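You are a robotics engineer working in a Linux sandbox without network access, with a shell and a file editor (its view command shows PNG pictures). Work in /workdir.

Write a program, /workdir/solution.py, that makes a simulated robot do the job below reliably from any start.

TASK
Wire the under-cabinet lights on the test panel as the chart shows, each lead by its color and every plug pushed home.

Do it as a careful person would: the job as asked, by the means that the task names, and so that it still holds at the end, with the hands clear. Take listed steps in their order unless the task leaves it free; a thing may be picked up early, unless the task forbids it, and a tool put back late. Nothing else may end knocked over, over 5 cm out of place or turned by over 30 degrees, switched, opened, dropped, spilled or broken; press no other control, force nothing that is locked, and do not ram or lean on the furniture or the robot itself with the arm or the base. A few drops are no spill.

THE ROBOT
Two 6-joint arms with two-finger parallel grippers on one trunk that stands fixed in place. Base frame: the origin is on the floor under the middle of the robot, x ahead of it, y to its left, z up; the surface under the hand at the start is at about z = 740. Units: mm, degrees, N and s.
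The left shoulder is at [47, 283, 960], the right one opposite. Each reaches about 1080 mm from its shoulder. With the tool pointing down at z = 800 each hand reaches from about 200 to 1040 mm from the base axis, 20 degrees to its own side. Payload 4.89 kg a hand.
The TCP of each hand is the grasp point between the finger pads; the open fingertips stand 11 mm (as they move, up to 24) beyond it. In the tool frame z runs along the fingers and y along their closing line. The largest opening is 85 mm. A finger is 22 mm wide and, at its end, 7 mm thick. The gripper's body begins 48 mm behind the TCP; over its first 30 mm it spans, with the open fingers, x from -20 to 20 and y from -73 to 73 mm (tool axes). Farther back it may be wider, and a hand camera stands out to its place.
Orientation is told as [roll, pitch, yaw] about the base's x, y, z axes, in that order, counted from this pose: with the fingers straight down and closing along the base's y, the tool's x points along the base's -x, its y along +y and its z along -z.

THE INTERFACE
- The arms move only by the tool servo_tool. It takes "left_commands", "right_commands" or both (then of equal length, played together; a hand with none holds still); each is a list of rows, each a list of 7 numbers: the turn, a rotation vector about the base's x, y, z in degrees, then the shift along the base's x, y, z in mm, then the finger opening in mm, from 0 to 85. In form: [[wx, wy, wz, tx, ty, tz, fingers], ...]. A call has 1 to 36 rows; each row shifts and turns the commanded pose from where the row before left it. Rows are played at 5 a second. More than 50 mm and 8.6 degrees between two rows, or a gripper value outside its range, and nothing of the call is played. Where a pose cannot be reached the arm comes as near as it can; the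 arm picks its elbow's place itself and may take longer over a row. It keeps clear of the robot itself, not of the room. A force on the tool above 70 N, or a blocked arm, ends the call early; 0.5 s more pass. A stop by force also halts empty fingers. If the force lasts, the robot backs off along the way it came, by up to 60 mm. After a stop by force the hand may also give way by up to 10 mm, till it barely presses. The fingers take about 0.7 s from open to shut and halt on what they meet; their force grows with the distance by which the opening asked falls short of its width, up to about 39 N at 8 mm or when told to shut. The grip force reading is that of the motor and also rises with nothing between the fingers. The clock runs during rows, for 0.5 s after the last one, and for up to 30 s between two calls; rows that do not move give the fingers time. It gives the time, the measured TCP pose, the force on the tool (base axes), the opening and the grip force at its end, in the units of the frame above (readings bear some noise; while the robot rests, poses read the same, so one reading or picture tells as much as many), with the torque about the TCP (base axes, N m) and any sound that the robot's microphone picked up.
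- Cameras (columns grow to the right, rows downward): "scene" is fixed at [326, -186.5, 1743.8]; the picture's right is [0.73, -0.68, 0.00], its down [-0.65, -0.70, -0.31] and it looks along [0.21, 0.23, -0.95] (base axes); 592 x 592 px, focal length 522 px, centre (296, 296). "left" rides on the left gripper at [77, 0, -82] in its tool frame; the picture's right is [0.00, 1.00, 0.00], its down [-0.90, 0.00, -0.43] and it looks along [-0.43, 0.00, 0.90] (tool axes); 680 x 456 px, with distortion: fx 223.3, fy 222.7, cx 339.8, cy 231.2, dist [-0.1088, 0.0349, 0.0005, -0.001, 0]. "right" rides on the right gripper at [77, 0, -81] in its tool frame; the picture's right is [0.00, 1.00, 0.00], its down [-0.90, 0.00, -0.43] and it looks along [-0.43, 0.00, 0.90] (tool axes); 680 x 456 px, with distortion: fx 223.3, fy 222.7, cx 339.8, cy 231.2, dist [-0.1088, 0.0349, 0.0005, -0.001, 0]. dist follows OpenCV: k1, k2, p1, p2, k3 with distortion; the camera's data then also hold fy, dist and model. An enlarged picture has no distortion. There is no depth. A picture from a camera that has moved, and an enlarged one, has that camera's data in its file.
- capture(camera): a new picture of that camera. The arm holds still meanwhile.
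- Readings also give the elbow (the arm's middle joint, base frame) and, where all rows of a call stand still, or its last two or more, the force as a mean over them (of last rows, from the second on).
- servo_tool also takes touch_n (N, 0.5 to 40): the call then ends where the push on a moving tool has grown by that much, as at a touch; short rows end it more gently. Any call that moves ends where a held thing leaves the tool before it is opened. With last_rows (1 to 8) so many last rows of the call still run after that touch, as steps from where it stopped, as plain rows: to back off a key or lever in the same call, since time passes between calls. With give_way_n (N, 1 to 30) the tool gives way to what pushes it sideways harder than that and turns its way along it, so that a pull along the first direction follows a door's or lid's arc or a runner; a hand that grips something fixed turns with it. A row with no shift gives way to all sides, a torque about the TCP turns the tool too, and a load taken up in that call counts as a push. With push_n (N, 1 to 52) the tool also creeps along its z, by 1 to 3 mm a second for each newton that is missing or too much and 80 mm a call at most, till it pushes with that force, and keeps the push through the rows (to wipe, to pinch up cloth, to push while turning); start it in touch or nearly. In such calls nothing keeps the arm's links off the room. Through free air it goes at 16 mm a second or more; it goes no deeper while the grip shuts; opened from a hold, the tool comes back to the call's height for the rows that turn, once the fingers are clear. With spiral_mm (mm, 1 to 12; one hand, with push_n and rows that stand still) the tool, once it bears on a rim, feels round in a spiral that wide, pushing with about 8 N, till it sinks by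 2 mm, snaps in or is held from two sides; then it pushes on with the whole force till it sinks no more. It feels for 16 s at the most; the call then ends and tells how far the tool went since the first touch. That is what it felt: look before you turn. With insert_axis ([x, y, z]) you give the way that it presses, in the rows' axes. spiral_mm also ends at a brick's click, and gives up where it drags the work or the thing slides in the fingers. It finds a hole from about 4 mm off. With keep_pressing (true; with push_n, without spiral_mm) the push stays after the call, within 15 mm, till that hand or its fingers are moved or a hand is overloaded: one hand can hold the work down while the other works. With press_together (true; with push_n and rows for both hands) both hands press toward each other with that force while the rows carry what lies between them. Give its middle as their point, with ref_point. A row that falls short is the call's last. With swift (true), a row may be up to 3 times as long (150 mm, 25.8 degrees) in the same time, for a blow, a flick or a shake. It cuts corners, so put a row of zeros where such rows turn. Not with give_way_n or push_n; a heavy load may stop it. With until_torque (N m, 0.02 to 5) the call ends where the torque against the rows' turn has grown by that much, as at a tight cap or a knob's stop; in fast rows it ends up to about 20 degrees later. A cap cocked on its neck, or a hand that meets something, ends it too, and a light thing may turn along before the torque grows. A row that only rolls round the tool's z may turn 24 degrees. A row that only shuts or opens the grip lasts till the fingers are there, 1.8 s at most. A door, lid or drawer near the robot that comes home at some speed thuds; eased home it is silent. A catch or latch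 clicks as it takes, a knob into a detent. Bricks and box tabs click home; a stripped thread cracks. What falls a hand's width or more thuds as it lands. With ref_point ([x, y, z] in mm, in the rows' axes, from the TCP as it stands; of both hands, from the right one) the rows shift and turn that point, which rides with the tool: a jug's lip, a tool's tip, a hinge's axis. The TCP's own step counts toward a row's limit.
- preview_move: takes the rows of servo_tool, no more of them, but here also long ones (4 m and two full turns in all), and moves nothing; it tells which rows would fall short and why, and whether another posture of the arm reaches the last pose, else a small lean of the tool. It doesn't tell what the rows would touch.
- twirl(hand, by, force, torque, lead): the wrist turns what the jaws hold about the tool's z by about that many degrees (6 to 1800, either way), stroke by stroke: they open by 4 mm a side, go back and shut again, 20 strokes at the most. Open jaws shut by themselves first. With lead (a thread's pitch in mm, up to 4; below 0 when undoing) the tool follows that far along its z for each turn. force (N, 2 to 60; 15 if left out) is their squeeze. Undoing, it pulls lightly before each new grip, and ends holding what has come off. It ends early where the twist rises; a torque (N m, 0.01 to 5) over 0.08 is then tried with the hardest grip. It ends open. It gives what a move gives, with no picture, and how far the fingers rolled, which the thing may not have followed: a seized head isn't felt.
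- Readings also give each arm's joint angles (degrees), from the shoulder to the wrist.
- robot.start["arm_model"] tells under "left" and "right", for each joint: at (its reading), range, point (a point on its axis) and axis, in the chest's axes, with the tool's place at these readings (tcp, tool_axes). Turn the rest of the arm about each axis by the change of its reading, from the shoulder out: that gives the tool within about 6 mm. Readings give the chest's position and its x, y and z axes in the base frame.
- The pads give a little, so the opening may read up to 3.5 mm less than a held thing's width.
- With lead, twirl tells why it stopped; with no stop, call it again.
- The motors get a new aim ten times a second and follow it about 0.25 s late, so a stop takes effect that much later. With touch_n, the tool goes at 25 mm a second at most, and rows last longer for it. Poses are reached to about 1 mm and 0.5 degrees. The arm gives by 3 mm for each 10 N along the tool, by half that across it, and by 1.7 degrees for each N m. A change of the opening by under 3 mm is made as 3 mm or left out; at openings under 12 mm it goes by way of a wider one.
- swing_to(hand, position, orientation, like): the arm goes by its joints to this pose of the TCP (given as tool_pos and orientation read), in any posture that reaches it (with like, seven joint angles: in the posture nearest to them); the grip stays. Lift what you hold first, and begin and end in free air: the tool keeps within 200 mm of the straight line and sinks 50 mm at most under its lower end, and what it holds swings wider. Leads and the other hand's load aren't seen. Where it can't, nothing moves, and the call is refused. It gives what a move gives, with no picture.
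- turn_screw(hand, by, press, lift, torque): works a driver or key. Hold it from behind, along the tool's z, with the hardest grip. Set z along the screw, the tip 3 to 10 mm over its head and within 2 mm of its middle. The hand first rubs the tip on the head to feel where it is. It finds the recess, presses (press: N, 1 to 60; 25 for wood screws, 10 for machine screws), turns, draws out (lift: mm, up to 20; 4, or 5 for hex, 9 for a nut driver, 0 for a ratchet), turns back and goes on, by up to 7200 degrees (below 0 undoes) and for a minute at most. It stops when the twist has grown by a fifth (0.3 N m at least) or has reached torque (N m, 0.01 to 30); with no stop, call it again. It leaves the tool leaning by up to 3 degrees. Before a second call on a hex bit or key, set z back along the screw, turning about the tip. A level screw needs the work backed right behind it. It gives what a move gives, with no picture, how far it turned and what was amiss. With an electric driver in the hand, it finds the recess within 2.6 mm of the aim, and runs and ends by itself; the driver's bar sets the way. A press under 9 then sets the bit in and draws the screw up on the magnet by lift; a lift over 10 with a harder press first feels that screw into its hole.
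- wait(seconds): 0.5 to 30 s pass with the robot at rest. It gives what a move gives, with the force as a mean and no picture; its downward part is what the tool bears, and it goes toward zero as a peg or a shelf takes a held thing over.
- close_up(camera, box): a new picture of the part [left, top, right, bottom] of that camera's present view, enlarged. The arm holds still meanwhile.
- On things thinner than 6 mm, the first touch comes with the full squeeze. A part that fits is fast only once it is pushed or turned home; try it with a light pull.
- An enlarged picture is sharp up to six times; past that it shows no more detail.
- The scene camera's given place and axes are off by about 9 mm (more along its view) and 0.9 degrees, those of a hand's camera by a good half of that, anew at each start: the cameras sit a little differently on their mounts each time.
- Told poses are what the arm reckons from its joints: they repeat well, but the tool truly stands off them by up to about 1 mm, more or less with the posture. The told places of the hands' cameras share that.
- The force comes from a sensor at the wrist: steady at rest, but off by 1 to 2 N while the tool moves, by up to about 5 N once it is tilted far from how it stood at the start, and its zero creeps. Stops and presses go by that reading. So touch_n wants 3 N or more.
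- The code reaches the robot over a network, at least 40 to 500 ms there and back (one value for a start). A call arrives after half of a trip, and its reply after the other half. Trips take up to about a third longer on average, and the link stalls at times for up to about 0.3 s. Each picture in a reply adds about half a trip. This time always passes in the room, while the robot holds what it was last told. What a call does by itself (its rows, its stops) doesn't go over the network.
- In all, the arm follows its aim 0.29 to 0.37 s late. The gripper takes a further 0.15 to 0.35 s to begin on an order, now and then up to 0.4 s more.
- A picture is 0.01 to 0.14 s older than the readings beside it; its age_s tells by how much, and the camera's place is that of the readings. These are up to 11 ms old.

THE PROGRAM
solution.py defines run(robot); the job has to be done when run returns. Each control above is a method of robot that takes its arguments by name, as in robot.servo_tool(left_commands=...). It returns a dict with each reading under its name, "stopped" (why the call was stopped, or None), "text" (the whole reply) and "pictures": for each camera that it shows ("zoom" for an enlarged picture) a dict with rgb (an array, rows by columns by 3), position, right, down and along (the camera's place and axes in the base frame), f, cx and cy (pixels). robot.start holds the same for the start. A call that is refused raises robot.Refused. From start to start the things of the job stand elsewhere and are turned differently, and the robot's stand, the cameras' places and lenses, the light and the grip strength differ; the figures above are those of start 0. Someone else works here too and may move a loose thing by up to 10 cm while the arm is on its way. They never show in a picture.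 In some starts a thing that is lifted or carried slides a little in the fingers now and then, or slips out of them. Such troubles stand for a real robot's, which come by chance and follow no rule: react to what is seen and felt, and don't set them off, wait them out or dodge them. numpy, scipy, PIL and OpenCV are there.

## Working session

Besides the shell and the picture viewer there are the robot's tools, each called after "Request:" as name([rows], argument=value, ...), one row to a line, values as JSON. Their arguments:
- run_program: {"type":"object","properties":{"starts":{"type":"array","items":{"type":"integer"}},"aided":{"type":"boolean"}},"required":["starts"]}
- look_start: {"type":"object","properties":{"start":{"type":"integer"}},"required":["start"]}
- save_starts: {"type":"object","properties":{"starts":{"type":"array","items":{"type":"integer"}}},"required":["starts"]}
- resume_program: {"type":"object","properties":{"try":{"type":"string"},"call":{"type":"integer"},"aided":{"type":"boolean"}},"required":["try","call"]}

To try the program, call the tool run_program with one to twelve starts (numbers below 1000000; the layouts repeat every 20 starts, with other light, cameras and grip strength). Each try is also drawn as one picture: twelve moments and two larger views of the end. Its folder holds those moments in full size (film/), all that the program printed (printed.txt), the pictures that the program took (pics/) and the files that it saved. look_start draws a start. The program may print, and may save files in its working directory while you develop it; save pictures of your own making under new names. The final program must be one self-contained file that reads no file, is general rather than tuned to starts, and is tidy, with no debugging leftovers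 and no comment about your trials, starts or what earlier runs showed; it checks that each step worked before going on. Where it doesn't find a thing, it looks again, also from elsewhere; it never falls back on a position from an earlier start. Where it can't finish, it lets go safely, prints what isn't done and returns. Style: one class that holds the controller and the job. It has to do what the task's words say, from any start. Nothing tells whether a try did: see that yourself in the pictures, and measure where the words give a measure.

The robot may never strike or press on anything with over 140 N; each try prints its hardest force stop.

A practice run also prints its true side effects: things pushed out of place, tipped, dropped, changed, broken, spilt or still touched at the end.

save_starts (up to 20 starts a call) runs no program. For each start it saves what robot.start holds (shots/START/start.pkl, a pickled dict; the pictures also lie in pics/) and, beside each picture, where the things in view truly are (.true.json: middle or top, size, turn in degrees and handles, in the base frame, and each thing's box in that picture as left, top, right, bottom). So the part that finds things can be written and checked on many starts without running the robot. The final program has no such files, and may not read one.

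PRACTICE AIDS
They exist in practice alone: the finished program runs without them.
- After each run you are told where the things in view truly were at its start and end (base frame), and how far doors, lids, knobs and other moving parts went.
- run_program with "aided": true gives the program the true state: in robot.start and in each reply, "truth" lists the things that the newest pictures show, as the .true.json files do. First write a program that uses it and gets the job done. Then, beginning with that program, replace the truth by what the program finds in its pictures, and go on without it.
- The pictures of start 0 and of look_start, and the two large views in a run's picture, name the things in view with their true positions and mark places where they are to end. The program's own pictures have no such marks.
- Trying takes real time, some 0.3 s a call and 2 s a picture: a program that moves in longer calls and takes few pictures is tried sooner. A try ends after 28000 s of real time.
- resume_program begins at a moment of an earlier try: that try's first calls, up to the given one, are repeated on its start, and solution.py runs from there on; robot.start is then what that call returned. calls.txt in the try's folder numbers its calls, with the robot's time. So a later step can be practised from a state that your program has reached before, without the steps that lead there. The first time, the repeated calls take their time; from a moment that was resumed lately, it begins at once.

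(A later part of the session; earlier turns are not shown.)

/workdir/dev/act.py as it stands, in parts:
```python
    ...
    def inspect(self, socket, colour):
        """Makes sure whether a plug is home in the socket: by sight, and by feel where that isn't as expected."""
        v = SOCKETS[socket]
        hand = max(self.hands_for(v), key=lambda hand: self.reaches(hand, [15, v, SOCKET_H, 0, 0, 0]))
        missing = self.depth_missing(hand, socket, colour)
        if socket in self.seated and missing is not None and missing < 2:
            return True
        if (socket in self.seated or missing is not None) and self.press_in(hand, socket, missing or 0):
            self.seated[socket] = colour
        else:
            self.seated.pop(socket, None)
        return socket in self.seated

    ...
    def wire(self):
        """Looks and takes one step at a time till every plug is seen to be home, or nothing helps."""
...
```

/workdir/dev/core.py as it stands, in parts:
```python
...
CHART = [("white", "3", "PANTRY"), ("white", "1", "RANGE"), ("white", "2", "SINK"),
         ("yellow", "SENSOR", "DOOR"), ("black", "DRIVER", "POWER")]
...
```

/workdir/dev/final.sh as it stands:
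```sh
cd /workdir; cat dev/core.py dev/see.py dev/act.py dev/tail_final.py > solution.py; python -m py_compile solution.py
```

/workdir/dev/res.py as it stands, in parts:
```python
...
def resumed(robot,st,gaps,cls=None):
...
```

```bash
cd /workdir; python - <<'E'
import glob,re,collections,numpy as np
R=[]
for f in glob.glob('runs/01[067]_*/log.txt')+glob.glob('runs/009*/log.txt'):
    for l in open(f):
        if ' inspect ' in l:
            n=[float(x) for x in re.findall(r'-?\d+\.?\d*(?:e[-+]\d+)?',l)]
            if len(n)==8: R.append((f,n[2],n[4],n[5]-n[2],n[6],n[7]))
ok=[r for r in R if r[5]>0.4 and abs(r[3])<4]
print(len(R),len(ok))
print(sorted(collections.Counter(r[2] for r in ok).items()))
print(sorted(collections.Counter(r[4] for r in ok).items()))
print(sorted(collections.Counter(round(r[3]*2)/2 for r in ok).items()))
for r in ok:
    if r[2]<-14.2 or r[2]>-12.6 or abs(r[4])>3: print(r)
E
```

```text
394 373
[(-27.0, 3), (-16.0, 2), (-15.2, 2), (-15.0, 3), (-14.8, 1), (-14.5, 3), (-14.2, 16), (-14.0, 63), (-13.8, 97), (-13.5, 79), (-13.2, 61), (-13.0, 20), (-12.8, 20), (-12.5, 2), (-9.0, 1)]
[(-6.0, 1), (-4.0, 8), (-3.0, 4), (-2.0, 49), (-1.0, 66), (0.0, 78), (1.0, 89), (2.0, 73), (3.0, 3), (4.0, 1), (5.0, 1)]
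[(-1.0, 1), (-0.5, 1), (0.0, 307), (0.5, 35), (1.0, 28), (2.0, 1)]
('runs/010_start36/log.txt', -40.0, -16.0, 0.5, 1.0, 0.91)
('runs/010_start32/log.txt', 80.0, -14.0, -0.7999999999999972, -4.0, 0.49)
('runs/010_start28/log.txt', 80.0, -14.0, -0.5, -4.0, 0.54)
('runs/010_start38/log.txt', 80.0, -9.0, 1.0, 5.0, 0.52)
('runs/017_start39/log.txt', 80.0, -14.0, -0.20000000000000284, -4.0, 0.53)
('runs/017_start36/log.txt', -165.0, -27.0, 0.0, -1.0, 0.6)
('runs/017_start32/log.txt', 80.0, -14.0, -0.20000000000000284, -4.0, 0.5)
('runs/010_start35/log.txt', -40.0, -15.2, 0.7999999999999972, 2.0, 0.91)
('runs/016_start49/log.txt', 80.0, -14.0, 0.0, -4.0, 0.51)
('runs/016_start54/log.txt', 80.0, -14.2, -0.20000000000000284, -4.0, 0.54)
('runs/017_start37/log.txt', 40.0, -27.0, -0.20000000000000284, -6.0, 0.62)
('runs/017_start37/log.txt', -80.0, -15.0, 0.20000000000000284, 1.0, 0.85)
('runs/017_start37/log.txt', 0.0, -12.5, -0.2, 0.0, 0.97)
('runs/017_start30/log.txt', -40.0, -27.0, 1.7999999999999972, 3.0, 0.61)
('runs/017_start30/log.txt', 0.0, -14.8, 0.5, 2.0, 0.85)
('runs/017_start30/log.txt', -80.0, -15.0, 0.20000000000000284, 0.0, 0.86)
('runs/017_start30/log.txt', -40.0, -15.0, 0.7999999999999972, 2.0, 0.92)
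('runs/017_start30/log.txt', -80.0, -15.2, 0.5, 2.0, 0.86)
('runs/017_start31/log.txt', -165.0, -14.5, 0.19999999999998863, -2.0, 0.93)
('runs/016_start46/log.txt', 80.0, -13.2, -0.20000000000000284, -4.0, 0.52)
('runs/010_start31/log.txt', 80.0, -14.0, -0.20000000000000284, -4.0, 0.55)
('runs/010_start39/log.txt', -80.0, -16.0, 0.7999999999999972, 2.0, 0.89)
('runs/010_start39/log.txt', 0.0, -12.5, -0.2, 0.0, 0.97)
('runs/017_start35/log.txt', -165.0, -14.5, 0.19999999999998863, -1.0, 0.97)
('runs/017_start35/log.txt', 0.0, -14.2, 1.2, 4.0, 0.9)
('runs/017_start35/log.txt', -40.0, -14.5, 0.7999999999999972, 2.0, 0.97)
```

```bash
cd /workdir; python - <<'E'
p='dev/act.py'; s=open(p).read()
old='missing is not None and missing < 2:'
assert old in s; open(p,'w').write(s.replace(old,'missing is not None and missing < 0.4:'))
E
cat dev/core.py dev/see.py dev/act.py dev/dbg.py dev/res.py > solution.py
cat >> solution.py <<'E'

def run(robot):
    w=resumed(robot,'/workdir/runs/017_start33/st16.pkl',{'left':22,'right':22})
    w.seated={s:l[0] for l in CHART for s in l[1:]}
    w.wire()
E
python -m py_compile solution.py; tail -3 runs/019_start33/calls.txt; head -3 runs/019_start33/calls.txt; wc -l runs/019_start33/calls.txt
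```

```text
608 1084.2 s close_up
609 1085.8 s servo_tool
610 1086.0 s close_up
1 2.4 s servo_tool
2 5.1 s servo_tool
3 8.6 s servo_tool
610 runs/019_start33/calls.txt
```

Request:
resume_program(try="019_start33", call=609)

```text
start 33: the program ran to its end; ended at 1136 s after 34 calls; force stops 0; side effects: none; picture: runs/020_start33/film.png
truly, at the start (base frame, mm): white link lead middle [474.0, 292.0, 742.0]; white barrel plug middle [588.0, 314.0, 746.0], turned -101.0 degrees; white barrel plug middle [573.0, 231.0, 746.0], turned -101.0 degrees; black link lead middle [489.0, 93.0, 742.0]; black barrel plug middle [564.0, 181.0, 746.0], turned -61.0 degrees; black barrel plug middle [604.0, 108.0, 746.0], turned -61.0 degrees; white link lead middle [506.0, -30.0, 744.0]; white barrel plug middle [608.0, 23.0, 746.0], turned -84.0 degrees; white barrel plug middle [618.0, -61.0, 746.0], turned -85.0 degrees; yellow link lead middle [442.0, -132.0, 743.0]; yellow barrel plug middle [552.0, -114.0, 747.0], turned -108.0 degrees; yellow barrel plug middle [541.0, -197.0, 746.0], turned -101.0 degrees; white link lead middle [509.0, -285.0, 742.0]; white barrel plug middle [624.0, -274.0, 746.0], turned -106.0 degrees; white barrel plug middle [601.0, -355.0, 746.0], turned -106.0 degrees; hot handle middle [494.0, -490.0, 787.0], turned -90.0 degrees
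truly, at the end (base frame, mm): white link lead middle [569.0, -82.0, 755.0]; white barrel plug middle [656.0, 40.0, 770.0], turned -90.0 degrees; white barrel plug middle [656.0, -220.0, 770.0], turned -90.0 degrees; black link lead middle [550.0, 196.0, 754.0]; black barrel plug middle [656.0, 275.0, 770.0], turned -90.0 degrees; black barrel plug middle [656.0, 120.0, 770.0], turned -90.0 degrees; white link lead middle [550.0, -62.0, 752.0]; white barrel plug middle [656.0, 0.0, 770.0], turned -90.0 degrees; white barrel plug middle [656.0, -125.0, 770.0], turned -90.0 degrees; yellow link lead middle [549.0, 136.0, 753.0]; yellow barrel plug middle [656.0, 195.0, 770.0], turned -90.0 degrees; yellow barrel plug middle [656.0, 80.0, 770.0], turned -90.0 degrees; white link lead middle [570.0, -179.0, 752.0]; white barrel plug middle [656.0, -40.0, 770.0], turned -90.0 degrees; white barrel plug middle [656.0, -315.0, 770.0], turned -90.0 degrees; hot handle middle [494.0, -490.0, 787.0], turned -90.0 degrees
```

```bash
cd /workdir; grep -E 'inspect|PRESS|heard|touch_n' runs/020_start33/log.txt | cut -c1-170
```

```text
1093 inspect [ -18 -355    0] [ -13.2 -354.8   -1. ] 0.97
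1095 inspect [ -18 -260    0] [ -13.  -259.8   -2. ] 0.96
1097 inspect [ -18 -165    0] [ -13.5 -165.    -1. ] 0.96
1099 inspect [-18 -80   0] [-13.8 -79.5   2. ] 0.96
1100 inspect [-18 -40   0] [-15.8 -40.5   4. ] 0.95
  1105 r n12 [-17.7, -39.7, 49.7, 0.0, 0.0, -0.0] [0.4, 0.1, 0.2] gap 21.6 e0.7 {'touch_n': 4} 
  1110 r n6 [-15.7, -41.1, 50.1, -0.6, 0.7, 0.1] [-12.8, -6.1, 3.8] gap 12.2 e4.5 {'touch_n': 20} 
  1114 r n18 [-16.0, -41.4, 49.9, -0.2, 0.1, 0.3] [0.7, -0.4, 0.1] gap 12.2 e4.7 {'touch_n': 3} stopped in row 7 (right hand): the force on the tool changed by as much as
1120 PRESS 2 1.75 True
1121 inspect [-18   0   0] [-13.5   0.5   2. ] 0.97
1130 inspect [-18  40   0] [-13.5  40.2  -1. ] 0.88
1132 inspect [-18  80   0] [-14.  80.   0.] 0.61
1133 inspect [-18 155   0] [-13.2 155.2   1. ] 0.96
1135 inspect [-18 235   0] [-13.5 235.2   1. ] 0.79
```

```bash
cd /workdir; sh dev/final.sh; awk 'length>120' solution.py | wc -l; grep -n -E 'open\(|pickle|imwrite|truth|print\(' solution.py; python -m pyflakes solution.py 2>&1 | head; tail -25 solution.py; cp solution.py dev/final_a.py
```

```text
0
1002:                print("The panel wasn't found.")
1004:            print(f"The robot refused a call: {refusal}")
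1010:            print(f"Not done: the {colour} lead from {first} to {second}.")
python3.13: No module named pyflakes
            step = self.begin_link if set(link[1:]).isdisjoint(self.seated) else self.finish_link
            count = len(self.seated)
            self.setbacks = 0 if step(link) else self.setbacks + 1
            self.delays += 1
            if len(self.seated) != count:
                self.delays = self.layings = 0

    def run(self):
        try:
            if self.find_panel():
                self.wire()
            else:
                print("The panel wasn't found.")
        except self.robot.Refused as refusal:
            print(f"The robot refused a call: {refusal}")
            self.aim = {hand: self.measured(hand) for hand in SIDES}
        for hand in SIDES:
            self.release(hand, max(self.gap[hand], PLUG_GAP))
            self.rest(hand)
        for colour, first, second in self.open_links():
            print(f"Not done: the {colour} lead from {first} to {second}.")


def run(robot):
    LightWiring(robot).run()
```

Request:
run_program(starts=[50,51,52,53,55,56,57,59,60,61,62,67])

```text
start 50: the program ran to its end; ended at 677 s after 413 calls; force stops 0; side effects: none; picture: runs/021_start50/film.png
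truly, at the start (base frame, mm): white link lead middle [472.0, 219.0, 743.0]; white barrel plug middle [586.0, 241.0, 746.0], turned -100.0 degrees; white barrel plug middle [571.0, 158.0, 746.0], turned -100.0 degrees; black link lead middle [509.0, 172.0, 742.0]; black barrel plug middle [620.0, 203.0, 746.0], turned -96.0 degrees; black barrel plug middle [612.0, 120.0, 746.0], turned -96.0 degrees; white link lead middle [477.0, -9.0, 743.0]; white barrel plug middle [576.0, 53.0, 746.0], turned -80.0 degrees; white barrel plug middle [590.0, -31.0, 746.0], turned -80.0 degrees; yellow link lead middle [426.0, -82.0, 742.0]; yellow barrel plug middle [517.0, -11.0, 746.0], turned -73.0 degrees; yellow barrel plug middle [541.0, -91.0, 746.0], turned -73.0 degrees; white link lead middle [493.0, -262.0, 742.0]; white barrel plug middle [597.0, -212.0, 746.0], turned -85.0 degrees; white barrel plug middle [604.0, -295.0, 746.0], turned -85.0 degrees; hot handle middle [494.0, -490.0, 787.0], turned -90.0 degrees
truly, at the end (base frame, mm): white link lead middle [549.0, -61.0, 753.0]; white barrel plug middle [656.0, 0.0, 770.0], turned -90.0 degrees; white barrel plug middle [656.0, -125.0, 770.0], turned -90.0 degrees; black link lead middle [550.0, 199.0, 754.0]; black barrel plug middle [656.0, 275.0, 770.0], turned -90.0 degrees; black barrel plug middle [656.0, 120.0, 770.0], turned -90.0 degrees; white link lead middle [565.0, -90.0, 753.0]; white barrel plug middle [656.0, 40.0, 770.0], turned -90.0 degrees; white barrel plug middle [656.0, -220.0, 770.0], turned -90.0 degrees; yellow link lead middle [549.0, 140.0, 754.0]; yellow barrel plug middle [656.0, 195.0, 770.0], turned -90.0 degrees; yellow barrel plug middle [656.0, 80.0, 770.0], turned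 -90.0 degrees; white link lead middle [569.0, -178.0, 752.0]; white barrel plug middle [656.0, -40.0, 770.0], turned -90.0 degrees; white barrel plug middle [656.0, -315.0, 770.0], turned -90.0 degrees; hot handle middle [494.0, -490.0, 787.0], turned -90.0 degrees

start 51: the program ran to its end; ended at 651 s after 396 calls; force stops 0; side effects: none; picture: runs/021_start51/film.png
truly, at the start (base frame, mm): white link lead middle [451.0, 355.0, 742.0]; white barrel plug middle [567.0, 365.0, 746.0], turned -106.0 degrees; white barrel plug middle [543.0, 285.0, 746.0], turned -106.0 degrees; black link lead middle [484.0, 148.0, 742.0]; black barrel plug middle [592.0, 182.0, 746.0], turned -91.0 degrees; black barrel plug middle [591.0, 99.0, 746.0], turned -96.0 degrees; white link lead middle [468.0, 16.0, 742.0]; white barrel plug middle [582.0, 35.0, 746.0], turned -97.0 degrees; white barrel plug middle [565.0, -46.0, 746.0], turned -103.0 degrees; yellow link lead middle [502.0, -116.0, 742.0]; yellow barrel plug middle [617.0, -125.0, 746.0], turned -115.0 degrees; yellow barrel plug middle [581.0, -201.0, 746.0], turned -115.0 degrees; white link lead middle [442.0, -357.0, 742.0]; white barrel plug middle [521.0, -272.0, 746.0], turned -64.0 degrees; white barrel plug middle [557.0, -348.0, 746.0], turned -64.0 degrees; swivel spout middle [637.0, -490.0, 794.0], turned -90.0 degrees
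truly, at the end (base frame, mm): white link lead middle [549.0, -61.0, 753.0]; white barrel plug middle [656.0, 0.0, 770.0], turned -90.0 degrees; white barrel plug middle [656.0, -125.0, 770.0], turned -90.0 degrees; black link lead middle [550.0, 199.0, 754.0]; black barrel plug middle [656.0, 275.0, 770.0], turned -90.0 degrees; black barrel plug middle [656.0, 120.0, 770.0], turned -90.0 degrees; white link lead middle [570.0, -176.0, 752.0]; white barrel plug middle [656.0, -40.0, 770.0], turned -90.0 degrees; white barrel plug middle [656.0, -315.0, 770.0], turned -90.0 degrees; yellow link lead middle [550.0, 137.0, 752.0]; yellow barrel plug middle [656.0, 195.0, 770.0], turned -90.0 degrees; yellow barrel plug middle [656.0, 80.0, 770.0], turned -90.0 degrees; white link lead middle [565.0, -91.0, 753.0]; white barrel plug middle [656.0, 40.0, 770.0], turned -90.0 degrees; white barrel plug middle [656.0, -220.0, 770.0], turned -90.0 degrees; hot handle middle [494.0, -490.0, 787.0], turned -90.0 degrees

start 52: the program ran to its end; ended at 841 s after 457 calls; force stops 0; side effects: none; picture: runs/021_start52/film.png
truly, at the start (base frame, mm): white link lead middle [491.0, 274.0, 743.0]; white barrel plug middle [599.0, 314.0, 746.0], turned -91.0 degrees; white barrel plug middle [598.0, 231.0, 746.0], turned -91.0 degrees; black link lead middle [536.0, 229.0, 742.0]; black barrel plug middle [644.0, 270.0, 746.0], turned -91.0 degrees; black barrel plug middle [644.0, 186.0, 746.0], turned -91.0 degrees; white link lead middle [536.0, 26.0, 743.0]; white barrel plug middle [646.0, 68.0, 746.0], turned -92.0 degrees; white barrel plug middle [641.0, -16.0, 746.0], turned -91.0 degrees; yellow link lead middle [517.0, -66.0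, 743.0]; yellow barrel plug middle [626.0, -52.0, 746.0], turned -106.0 degrees; yellow barrel plug middle [616.0, -133.0, 746.0], turned -105.0 degrees; white link lead middle [513.0, -251.0, 742.0]; white barrel plug middle [629.0, -243.0, 746.0], turned -107.0 degrees; white barrel plug middle [604.0, -323.0, 746.0], turned -107.0 degrees; hot handle middle [544.0, -440.0, 787.0], turned -90.0 degrees
truly, at the end (base frame, mm): white link lead middle [599.0, -11.0, 753.0]; white barrel plug middle [706.0, 50.0, 770.0], turned -90.0 degrees; white barrel plug middle [706.0, -75.0, 770.0], turned -90.0 degrees; black link lead middle [600.0, 249.0, 754.0]; black barrel plug middle [706.0, 325.0, 770.0], turned -90.0 degrees; black barrel plug middle [706.0, 170.0, 770.0], turned -90.0 degrees; white link lead middle [616.0, -40.0, 755.0]; white barrel plug middle [706.0, -170.0, 770.0], turned 90.0 degrees; white barrel plug middle [706.0, 90.0, 770.0], turned 90.0 degrees; yellow link lead middle [598.0, 190.0, 753.0]; yellow barrel plug middle [706.0, 245.0, 770.0], turned -90.0 degrees; yellow barrel plug middle [706.0, 130.0, 770.0], turned -90.0 degrees; white link lead middle [619.0, -128.0, 752.0]; white barrel plug middle [706.0, 10.0, 770.0], turned -90.0 degrees; white barrel plug middle [706.0, -265.0, 770.0], turned -90.0 degrees; hot handle middle [544.0, -440.0, 787.0], turned -90.0 degrees

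start 53: the program ran to its end; ended at 819 s after 434 calls; force stops 0; side effects: none; picture: runs/021_start53/film.png
truly, at the start (base frame, mm): white link lead middle [474.0, 292.0, 742.0]; white barrel plug middle [588.0, 314.0, 746.0], turned -101.0 degrees; white barrel plug middle [573.0, 231.0, 746.0], turned -101.0 degrees; black link lead middle [489.0, 93.0, 742.0]; black barrel plug middle [564.0, 181.0, 746.0], turned -61.0 degrees; black barrel plug middle [604.0, 108.0, 746.0], turned -61.0 degrees; white link lead middle [506.0, -30.0, 744.0]; white barrel plug middle [608.0, 23.0, 746.0], turned -84.0 degrees; white barrel plug middle [618.0, -61.0, 746.0], turned -85.0 degrees; yellow link lead middle [442.0, -132.0, 743.0]; yellow barrel plug middle [552.0, -114.0, 747.0], turned -108.0 degrees; yellow barrel plug middle [541.0, -197.0, 746.0], turned -101.0 degrees; white link lead middle [509.0, -285.0, 742.0]; white barrel plug middle [624.0, -274.0, 746.0], turned -106.0 degrees; white barrel plug middle [601.0, -355.0, 746.0], turned -106.0 degrees; hot handle middle [494.0, -490.0, 787.0], turned -90.0 degrees
truly, at the end (base frame, mm): white link lead middle [565.0, -89.0, 753.0]; white barrel plug middle [656.0, 40.0, 770.0], turned -90.0 degrees; white barrel plug middle [656.0, -220.0, 770.0], turned -90.0 degrees; black link lead middle [550.0, 196.0, 754.0]; black barrel plug middle [656.0, 275.0, 770.0], turned -90.0 degrees; black barrel plug middle [656.0, 120.0, 770.0], turned -90.0 degrees; white link lead middle [549.0, -62.0, 753.0]; white barrel plug middle [656.0, 0.0, 770.0], turned -90.0 degrees; white barrel plug middle [656.0, -125.0, 770.0], turned -90.0 degrees; yellow link lead middle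 [549.0, 140.0, 753.0]; yellow barrel plug middle [656.0, 195.0, 770.0], turned -90.0 degrees; yellow barrel plug middle [656.0, 80.0, 770.0], turned -90.0 degrees; white link lead middle [569.0, -178.0, 752.0]; white barrel plug middle [656.0, -40.0, 770.0], turned -90.0 degrees; white barrel plug middle [656.0, -315.0, 770.0], turned -90.0 degrees; hot handle middle [494.0, -490.0, 787.0], turned -90.0 degrees

start 55: the program ran to its end; ended at 732 s after 434 calls; force stops 0; side effects: none; picture: runs/021_start55/film.png
truly, at the start (base frame, mm): white link lead middle [454.0, 306.0, 742.0]; white barrel plug middle [571.0, 317.0, 746.0], turned -99.0 degrees; white barrel plug middle [548.0, 249.0, 746.0], turned -103.0 degrees; black link lead middle [479.0, 182.0, 742.0]; black barrel plug middle [595.0, 184.0, 746.0], turned -105.0 degrees; black barrel plug middle [565.0, 106.0, 746.0], turned -111.0 degrees; white link lead middle [501.0, -16.0, 743.0]; white barrel plug middle [591.0, 57.0, 746.0], turned -72.0 degrees; white barrel plug middle [616.0, -24.0, 746.0], turned -73.0 degrees; yellow link lead middle [500.0, -120.0, 743.0]; yellow barrel plug middle [606.0, -79.0, 746.0], turned -91.0 degrees; yellow barrel plug middle [609.0, -162.0, 746.0], turned -90.0 degrees; white link lead middle [488.0, -381.0, 742.0]; white barrel plug middle [567.0, -297.0, 746.0], turned -63.0 degrees; white barrel plug middle [604.0, -371.0, 746.0], turned -63.0 degrees; swivel spout middle [637.0, -490.0, 794.0], turned -90.0 degrees
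truly, at the end (base frame, mm): white link lead middle [549.0, -61.0, 753.0]; white barrel plug middle [656.0, 0.0, 770.0], turned -90.0 degrees; white barrel plug middle [656.0, -125.0, 770.0], turned -90.0 degrees; black link lead middle [550.0, 200.0, 754.0]; black barrel plug middle [656.0, 275.0, 770.0], turned -90.0 degrees; black barrel plug middle [656.0, 120.0, 770.0], turned -90.0 degrees; white link lead middle [565.0, -89.0, 753.0]; white barrel plug middle [656.0, 40.0, 770.0], turned -90.0 degrees; white barrel plug middle [656.0, -220.0, 770.0], turned -90.0 degrees; yellow link lead middle [549.0, 140.0, 753.0]; yellow barrel plug middle [656.0, 195.0, 770.0], turned -90.0 degrees; yellow barrel plug middle [656.0, 80.0, 770.0], turned -90.0 degrees; white link lead middle [569.0, -177.0, 752.0]; white barrel plug middle [656.0, -40.0, 770.0], turned -90.0 degrees; white barrel plug middle [656.0, -315.0, 770.0], turned -90.0 degrees; hot handle middle [494.0, -490.0, 787.0], turned -90.0 degrees

start 56: the program ran to its end; ended at 719 s after 416 calls; force stops 0; side effects: none; picture: runs/021_start56/film.png
truly, at the start (base frame, mm): white link lead middle [532.0, 199.0, 742.0]; white barrel plug middle [639.0, 243.0, 746.0], turned -89.0 degrees; white barrel plug middle [641.0, 159.0, 746.0], turned -89.0 degrees; black link lead middle [599.0, 180.0, 743.0]; black barrel plug middle [715.0, 204.0, 746.0], turned -103.0 degrees; black barrel plug middle [697.0, 123.0, 746.0], turned -103.0 degrees; white link lead middle [578.0, -16.0, 742.0]; white barrel plug middle [683.0, 32.0, 746.0], turned -87.0 degrees; white barrel plug middle [688.0, -51.0, 746.0], turned -87.0 degrees; yellow link lead middle [588.0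, -150.0, 742.0]; yellow barrel plug middle [703.0, -139.0, 746.0], turned -106.0 degrees; yellow barrel plug middle [680.0, -220.0, 746.0], turned -106.0 degrees; white link lead middle [562.0, -292.0, 742.0]; white barrel plug middle [678.0, -279.0, 746.0], turned -105.0 degrees; white barrel plug middle [656.0, -360.0, 746.0], turned -105.0 degrees; hot handle middle [594.0, -490.0, 787.0], turned -90.0 degrees
truly, at the end (base frame, mm): white link lead middle [649.0, -60.0, 753.0]; white barrel plug middle [756.0, 0.0, 770.0], turned -90.0 degrees; white barrel plug middle [756.0, -125.0, 770.0], turned -90.0 degrees; black link lead middle [651.0, 193.0, 754.0]; black barrel plug middle [756.0, 275.0, 770.0], turned -90.0 degrees; black barrel plug middle [756.0, 120.0, 770.0], turned -90.0 degrees; white link lead middle [665.0, -89.0, 753.0]; white barrel plug middle [756.0, 40.0, 770.0], turned -90.0 degrees; white barrel plug middle [756.0, -220.0, 770.0], turned -90.0 degrees; yellow link lead middle [649.0, 140.0, 753.0]; yellow barrel plug middle [756.0, 195.0, 770.0], turned -90.0 degrees; yellow barrel plug middle [756.0, 80.0, 770.0], turned -90.0 degrees; white link lead middle [669.0, -178.0, 752.0]; white barrel plug middle [756.0, -40.0, 770.0], turned -90.0 degrees; white barrel plug middle [756.0, -315.0, 770.0], turned -90.0 degrees; hot handle middle [594.0, -490.0, 787.0], turned -90.0 degrees

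start 57: the program ran to its end; ended at 735 s after 438 calls; force stops 0; side effects: none; picture: runs/021_start57/film.png
truly, at the start (base frame, mm): white link lead middle [479.0, 420.0, 742.0]; white barrel plug middle [593.0, 396.0, 746.0], turned -123.0 degrees; white barrel plug middle [547.0, 326.0, 746.0], turned -123.0 degrees; black link lead middle [476.0, 142.0, 743.0]; black barrel plug middle [592.0, 147.0, 746.0], turned -109.0 degrees; black barrel plug middle [565.0, 67.0, 747.0], turned -110.0 degrees; white link lead middle [572.0, 54.0, 742.0]; white barrel plug middle [681.0, 93.0, 746.0], turned -92.0 degrees; white barrel plug middle [679.0, 9.0, 746.0], turned -92.0 degrees; yellow link lead middle [515.0, -69.0, 742.0]; yellow barrel plug middle [630.0, -79.0, 746.0], turned -116.0 degrees; yellow barrel plug middle [593.0, -154.0, 746.0], turned -116.0 degrees; white link lead middle [499.0, -273.0, 742.0]; white barrel plug middle [589.0, -201.0, 746.0], turned -73.0 degrees; white barrel plug middle [614.0, -281.0, 746.0], turned -73.0 degrees; hot handle middle [544.0, -440.0, 787.0], turned -90.0 degrees
truly, at the end (base frame, mm): white link lead middle [599.0, -11.0, 753.0]; white barrel plug middle [706.0, 50.0, 770.0], turned -90.0 degrees; white barrel plug middle [706.0, -75.0, 770.0], turned -90.0 degrees; black link lead middle [600.0, 250.0, 755.0]; black barrel plug middle [706.0, 325.0, 770.0], turned -90.0 degrees; black barrel plug middle [706.0, 170.0, 770.0], turned -90.0 degrees; white link lead middle [615.0, -40.0, 753.0]; white barrel plug middle [706.0, 90.0, 770.0], turned -90.0 degrees; white barrel plug middle [706.0, -170.0, 770.0], turned -90.0 degrees; yellow link lead middle [599.0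, 190.0, 753.0]; yellow barrel plug middle [706.0, 245.0, 770.0], turned -90.0 degrees; yellow barrel plug middle [706.0, 130.0, 770.0], turned -90.0 degrees; white link lead middle [619.0, -128.0, 752.0]; white barrel plug middle [706.0, 10.0, 770.0], turned -90.0 degrees; white barrel plug middle [706.0, -265.0, 770.0], turned -90.0 degrees; hot handle middle [544.0, -440.0, 787.0], turned -90.0 degrees

start 59: the program ran to its end; ended at 948 s after 440 calls; force stops 0; side effects: none; picture: runs/021_start59/film.png
truly, at the start (base frame, mm): white link lead middle [541.0, 408.0, 742.0]; white barrel plug middle [656.0, 394.0, 746.0], turned -118.0 degrees; white barrel plug middle [617.0, 320.0, 746.0], turned -118.0 degrees; black link lead middle [479.0, 71.0, 742.0]; black barrel plug middle [580.0, 128.0, 746.0], turned -82.0 degrees; black barrel plug middle [592.0, 45.0, 746.0], turned -82.0 degrees; white link lead middle [545.0, 55.0, 743.0]; white barrel plug middle [649.0, 107.0, 746.0], turned -84.0 degrees; white barrel plug middle [657.0, 23.0, 746.0], turned -84.0 degrees; yellow link lead middle [553.0, -105.0, 742.0]; yellow barrel plug middle [640.0, -29.0, 746.0], turned -70.0 degrees; yellow barrel plug middle [669.0, -108.0, 746.0], turned -70.0 degrees; white link lead middle [540.0, -279.0, 742.0]; white barrel plug middle [651.0, -247.0, 746.0], turned -95.0 degrees; white barrel plug middle [644.0, -331.0, 746.0], turned -95.0 degrees; hot handle middle [544.0, -440.0, 787.0], turned -90.0 degrees
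truly, at the end (base frame, mm): white link lead middle [599.0, -11.0, 753.0]; white barrel plug middle [706.0, 50.0, 770.0], turned -90.0 degrees; white barrel plug middle [706.0, -75.0, 770.0], turned -90.0 degrees; black link lead middle [600.0, 245.0, 755.0]; black barrel plug middle [706.0, 325.0, 770.0], turned -90.0 degrees; black barrel plug middle [706.0, 170.0, 770.0], turned -90.0 degrees; white link lead middle [619.0, -127.0, 752.0]; white barrel plug middle [706.0, 10.0, 770.0], turned -90.0 degrees; white barrel plug middle [706.0, -265.0, 770.0], turned -90.0 degrees; yellow link lead middle [599.0, 190.0, 753.0]; yellow barrel plug middle [706.0, 245.0, 770.0], turned -90.0 degrees; yellow barrel plug middle [706.0, 130.0, 770.0], turned -90.0 degrees; white link lead middle [615.0, -40.0, 753.0]; white barrel plug middle [706.0, 90.0, 770.0], turned -90.0 degrees; white barrel plug middle [706.0, -170.0, 770.0], turned -90.0 degrees; hot handle middle [544.0, -440.0, 787.0], turned -90.0 degrees

start 60: the program ran to its end; ended at 784 s after 457 calls; force stops 0; side effects: none; picture: runs/021_start60/film.png
truly, at the start (base frame, mm): white link lead middle [435.0, 157.0, 744.0]; white barrel plug middle [518.0, 242.0, 746.0], turned -67.0 degrees; white barrel plug middle [547.0, 163.0, 746.0], turned -64.0 degrees; black link lead middle [506.0, 165.0, 744.0]; black barrel plug middle [618.0, 202.0, 746.0], turned -92.0 degrees; black barrel plug middle [611.0, 119.0, 746.0], turned -94.0 degrees; white link lead middle [499.0, 57.0, 744.0]; white barrel plug middle [612.0, 79.0, 746.0], turned -101.0 degrees; white barrel plug middle [598.0, -6.0, 746.0], turned -101.0 degrees; yellow link lead middle [506.0, -125.0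, 744.0]; yellow barrel plug middle [624.0, -106.0, 746.0], turned -101.0 degrees; yellow barrel plug middle [599.0, -187.0, 746.0], turned -99.0 degrees; white link lead middle [496.0, -243.0, 743.0]; white barrel plug middle [606.0, -238.0, 746.0], turned -110.0 degrees; white barrel plug middle [588.0, -317.0, 746.0], turned -108.0 degrees; swivel spout middle [636.0, -490.0, 794.0], turned -90.0 degrees
truly, at the end (base frame, mm): white link lead middle [549.0, -61.0, 753.0]; white barrel plug middle [656.0, 0.0, 770.0], turned -90.0 degrees; white barrel plug middle [656.0, -125.0, 770.0], turned -90.0 degrees; black link lead middle [552.0, 197.0, 754.0]; black barrel plug middle [656.0, 275.0, 770.0], turned -90.0 degrees; black barrel plug middle [656.0, 120.0, 770.0], turned -90.0 degrees; white link lead middle [565.0, -89.0, 753.0]; white barrel plug middle [656.0, 40.0, 770.0], turned -90.0 degrees; white barrel plug middle [656.0, -220.0, 770.0], turned -90.0 degrees; yellow link lead middle [549.0, 140.0, 753.0]; yellow barrel plug middle [656.0, 195.0, 770.0], turned -90.0 degrees; yellow barrel plug middle [656.0, 80.0, 770.0], turned -90.0 degrees; white link lead middle [569.0, -178.0, 752.0]; white barrel plug middle [656.0, -40.0, 770.0], turned -90.0 degrees; white barrel plug middle [656.0, -315.0, 770.0], turned -90.0 degrees; hot handle middle [494.0, -490.0, 787.0], turned -90.0 degrees

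start 61: the program ran to its end; ended at 764 s after 437 calls; force stops 0; side effects: none; picture: runs/021_start61/film.png
truly, at the start (base frame, mm): white link lead middle [511.0, 360.0, 742.0]; white barrel plug middle [627.0, 368.0, 746.0], turned -107.0 degrees; white barrel plug middle [602.0, 288.0, 746.0], turned -107.0 degrees; black link lead middle [502.0, 230.0, 742.0]; black barrel plug middle [617.0, 229.0, 746.0], turned -112.0 degrees; black barrel plug middle [586.0, 151.0, 746.0], turned -112.0 degrees; white link lead middle [539.0, 94.0, 742.0]; white barrel plug middle [653.0, 73.0, 746.0], turned -122.0 degrees; white barrel plug middle [609.0, 2.0, 746.0], turned -122.0 degrees; yellow link lead middle [560.0, -173.0, 743.0]; yellow barrel plug middle [627.0, -78.0, 746.0], turned -57.0 degrees; yellow barrel plug middle [673.0, -149.0, 746.0], turned -57.0 degrees; white link lead middle [530.0, -255.0, 743.0]; white barrel plug middle [639.0, -213.0, 746.0], turned -93.0 degrees; white barrel plug middle [638.0, -298.0, 746.0], turned -91.0 degrees; hot handle middle [544.0, -440.0, 787.0], turned -90.0 degrees
truly, at the end (base frame, mm): white link lead middle [599.0, -10.0, 753.0]; white barrel plug middle [706.0, 50.0, 770.0], turned -90.0 degrees; white barrel plug middle [706.0, -75.0, 770.0], turned -90.0 degrees; black link lead middle [600.0, 249.0, 753.0]; black barrel plug middle [706.0, 325.0, 770.0], turned -90.0 degrees; black barrel plug middle [706.0, 170.0, 770.0], turned -90.0 degrees; white link lead middle [615.0, -39.0, 753.0]; white barrel plug middle [706.0, 90.0, 770.0], turned -90.0 degrees; white barrel plug middle [706.0, -170.0, 770.0], turned -90.0 degrees; yellow link lead middle [599.0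, 189.0, 753.0]; yellow barrel plug middle [706.0, 245.0, 770.0], turned -90.0 degrees; yellow barrel plug middle [706.0, 130.0, 770.0], turned -90.0 degrees; white link lead middle [619.0, -128.0, 752.0]; white barrel plug middle [706.0, 10.0, 770.0], turned -90.0 degrees; white barrel plug middle [706.0, -265.0, 770.0], turned -90.0 degrees; hot handle middle [544.0, -440.0, 787.0], turned -90.0 degrees
truly, parts that move: scribing compass pencil leg turns from 0 (shut) to 60 (open) degrees: 14 at the start, 14 to 14 on the way, 14 at the end

start 62: the program ran to its end; ended at 865 s after 452 calls; force stops 0; side effects: none; picture: runs/021_start62/film.png
truly, at the start (base frame, mm): white link lead middle [485.0, 308.0, 742.0]; white barrel plug middle [594.0, 348.0, 746.0], turned -91.0 degrees; white barrel plug middle [593.0, 265.0, 746.0], turned -91.0 degrees; black link lead middle [429.0, 103.0, 742.0]; black barrel plug middle [502.0, 193.0, 746.0], turned -60.0 degrees; black barrel plug middle [544.0, 120.0, 746.0], turned -60.0 degrees; white link lead middle [510.0, 103.0, 743.0]; white barrel plug middle [616.0, 149.0, 746.0], turned -88.0 degrees; white barrel plug middle [620.0, 65.0, 746.0], turned -88.0 degrees; yellow link lead middle [469.0, -38.0, 742.0]; yellow barrel plug middle [569.0, 21.0, 746.0], turned -81.0 degrees; yellow barrel plug middle [583.0, -62.0, 746.0], turned -80.0 degrees; white link lead middle [422.0, -162.0, 742.0]; white barrel plug middle [536.0, -144.0, 746.0], turned -102.0 degrees; white barrel plug middle [518.0, -226.0, 746.0], turned -102.0 degrees; swivel spout middle [636.0, -390.0, 794.0], turned -90.0 degrees
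truly, at the end (base frame, mm): white link lead middle [565.0, 11.0, 753.0]; white barrel plug middle [656.0, 140.0, 770.0], turned -90.0 degrees; white barrel plug middle [656.0, -120.0, 770.0], turned -90.0 degrees; black link lead middle [550.0, 300.0, 754.0]; black barrel plug middle [656.0, 375.0, 770.0], turned -90.0 degrees; black barrel plug middle [656.0, 220.0, 770.0], turned -90.0 degrees; white link lead middle [550.0, 43.0, 753.0]; white barrel plug middle [656.0, 100.0, 770.0], turned -90.0 degrees; white barrel plug middle [656.0, -25.0, 770.0], turned -90.0 degrees; yellow link lead middle [548.0, 240.0, 753.0]; yellow barrel plug middle [656.0, 295.0, 770.0], turned -90.0 degrees; yellow barrel plug middle [656.0, 180.0, 770.0], turned -90.0 degrees; white link lead middle [569.0, -78.0, 753.0]; white barrel plug middle [656.0, 60.0, 770.0], turned -90.0 degrees; white barrel plug middle [656.0, -215.0, 770.0], turned -90.0 degrees; hot handle middle [494.0, -390.0, 787.0], turned -90.0 degrees

start 67: the program ran to its end; ended at 805 s after 440 calls; force stops 0; side effects: none; picture: runs/021_start67/film.png
truly, at the start (base frame, mm): white link lead middle [497.0, 265.0, 742.0]; white barrel plug middle [608.0, 298.0, 746.0], turned -95.0 degrees; white barrel plug middle [602.0, 215.0, 746.0], turned -95.0 degrees; black link lead middle [507.0, 255.0, 743.0]; black barrel plug middle [624.0, 262.0, 746.0], turned -107.0 degrees; black barrel plug middle [597.0, 182.0, 746.0], turned -106.0 degrees; white link lead middle [471.0, 73.0, 742.0]; white barrel plug middle [578.0, 117.0, 746.0], turned -89.0 degrees; white barrel plug middle [580.0, 34.0, 746.0], turned -89.0 degrees; yellow link lead middle [511.0, -106.0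, 742.0]; yellow barrel plug middle [622.0, -73.0, 746.0], turned -94.0 degrees; yellow barrel plug middle [614.0, -156.0, 746.0], turned -97.0 degrees; white link lead middle [479.0, -207.0, 744.0]; white barrel plug middle [595.0, -205.0, 746.0], turned -104.0 degrees; white barrel plug middle [567.0, -279.0, 746.0], turned -111.0 degrees; hot handle middle [494.0, -440.0, 787.0], turned -90.0 degrees
truly, at the end (base frame, mm): white link lead middle [549.0, -4.0, 754.0]; white barrel plug middle [656.0, 50.0, 770.0], turned -90.0 degrees; white barrel plug middle [656.0, -75.0, 770.0], turned -90.0 degrees; black link lead middle [550.0, 249.0, 754.0]; black barrel plug middle [656.0, 325.0, 770.0], turned -90.0 degrees; black barrel plug middle [656.0, 170.0, 770.0], turned -90.0 degrees; white link lead middle [565.0, -41.0, 753.0]; white barrel plug middle [656.0, 90.0, 770.0], turned -90.0 degrees; white barrel plug middle [656.0, -170.0, 770.0], turned -90.0 degrees; yellow link lead middle [548.0, 190.0, 753.0]; yellow barrel plug middle [656.0, 245.0, 770.0], turned -90.0 degrees; yellow barrel plug middle [656.0, 130.0, 770.0], turned -90.0 degrees; white link lead middle [569.0, -128.0, 753.0]; white barrel plug middle [656.0, 10.0, 770.0], turned -90.0 degrees; white barrel plug middle [656.0, -265.0, 770.0], turned -90.0 degrees; hot handle middle [494.0, -440.0, 787.0], turned -90.0 degrees
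```

```bash
cd /workdir; cmp solution.py dev/final_a.py && echo same; for d in runs/021_*; do echo "$d: $(wc -c < $d/printed.txt) $(head -c 200 $d/printed.txt)"; done
```

```text
same
runs/021_start50: 0 
runs/021_start51: 0 
runs/021_start52: 0 
runs/021_start53: 0 
runs/021_start55: 0 
runs/021_start56: 0 
runs/021_start57: 0 
runs/021_start59: 0 
runs/021_start60: 0 
runs/021_start61: 0 
runs/021_start62: 0 
runs/021_start67: 0 
```

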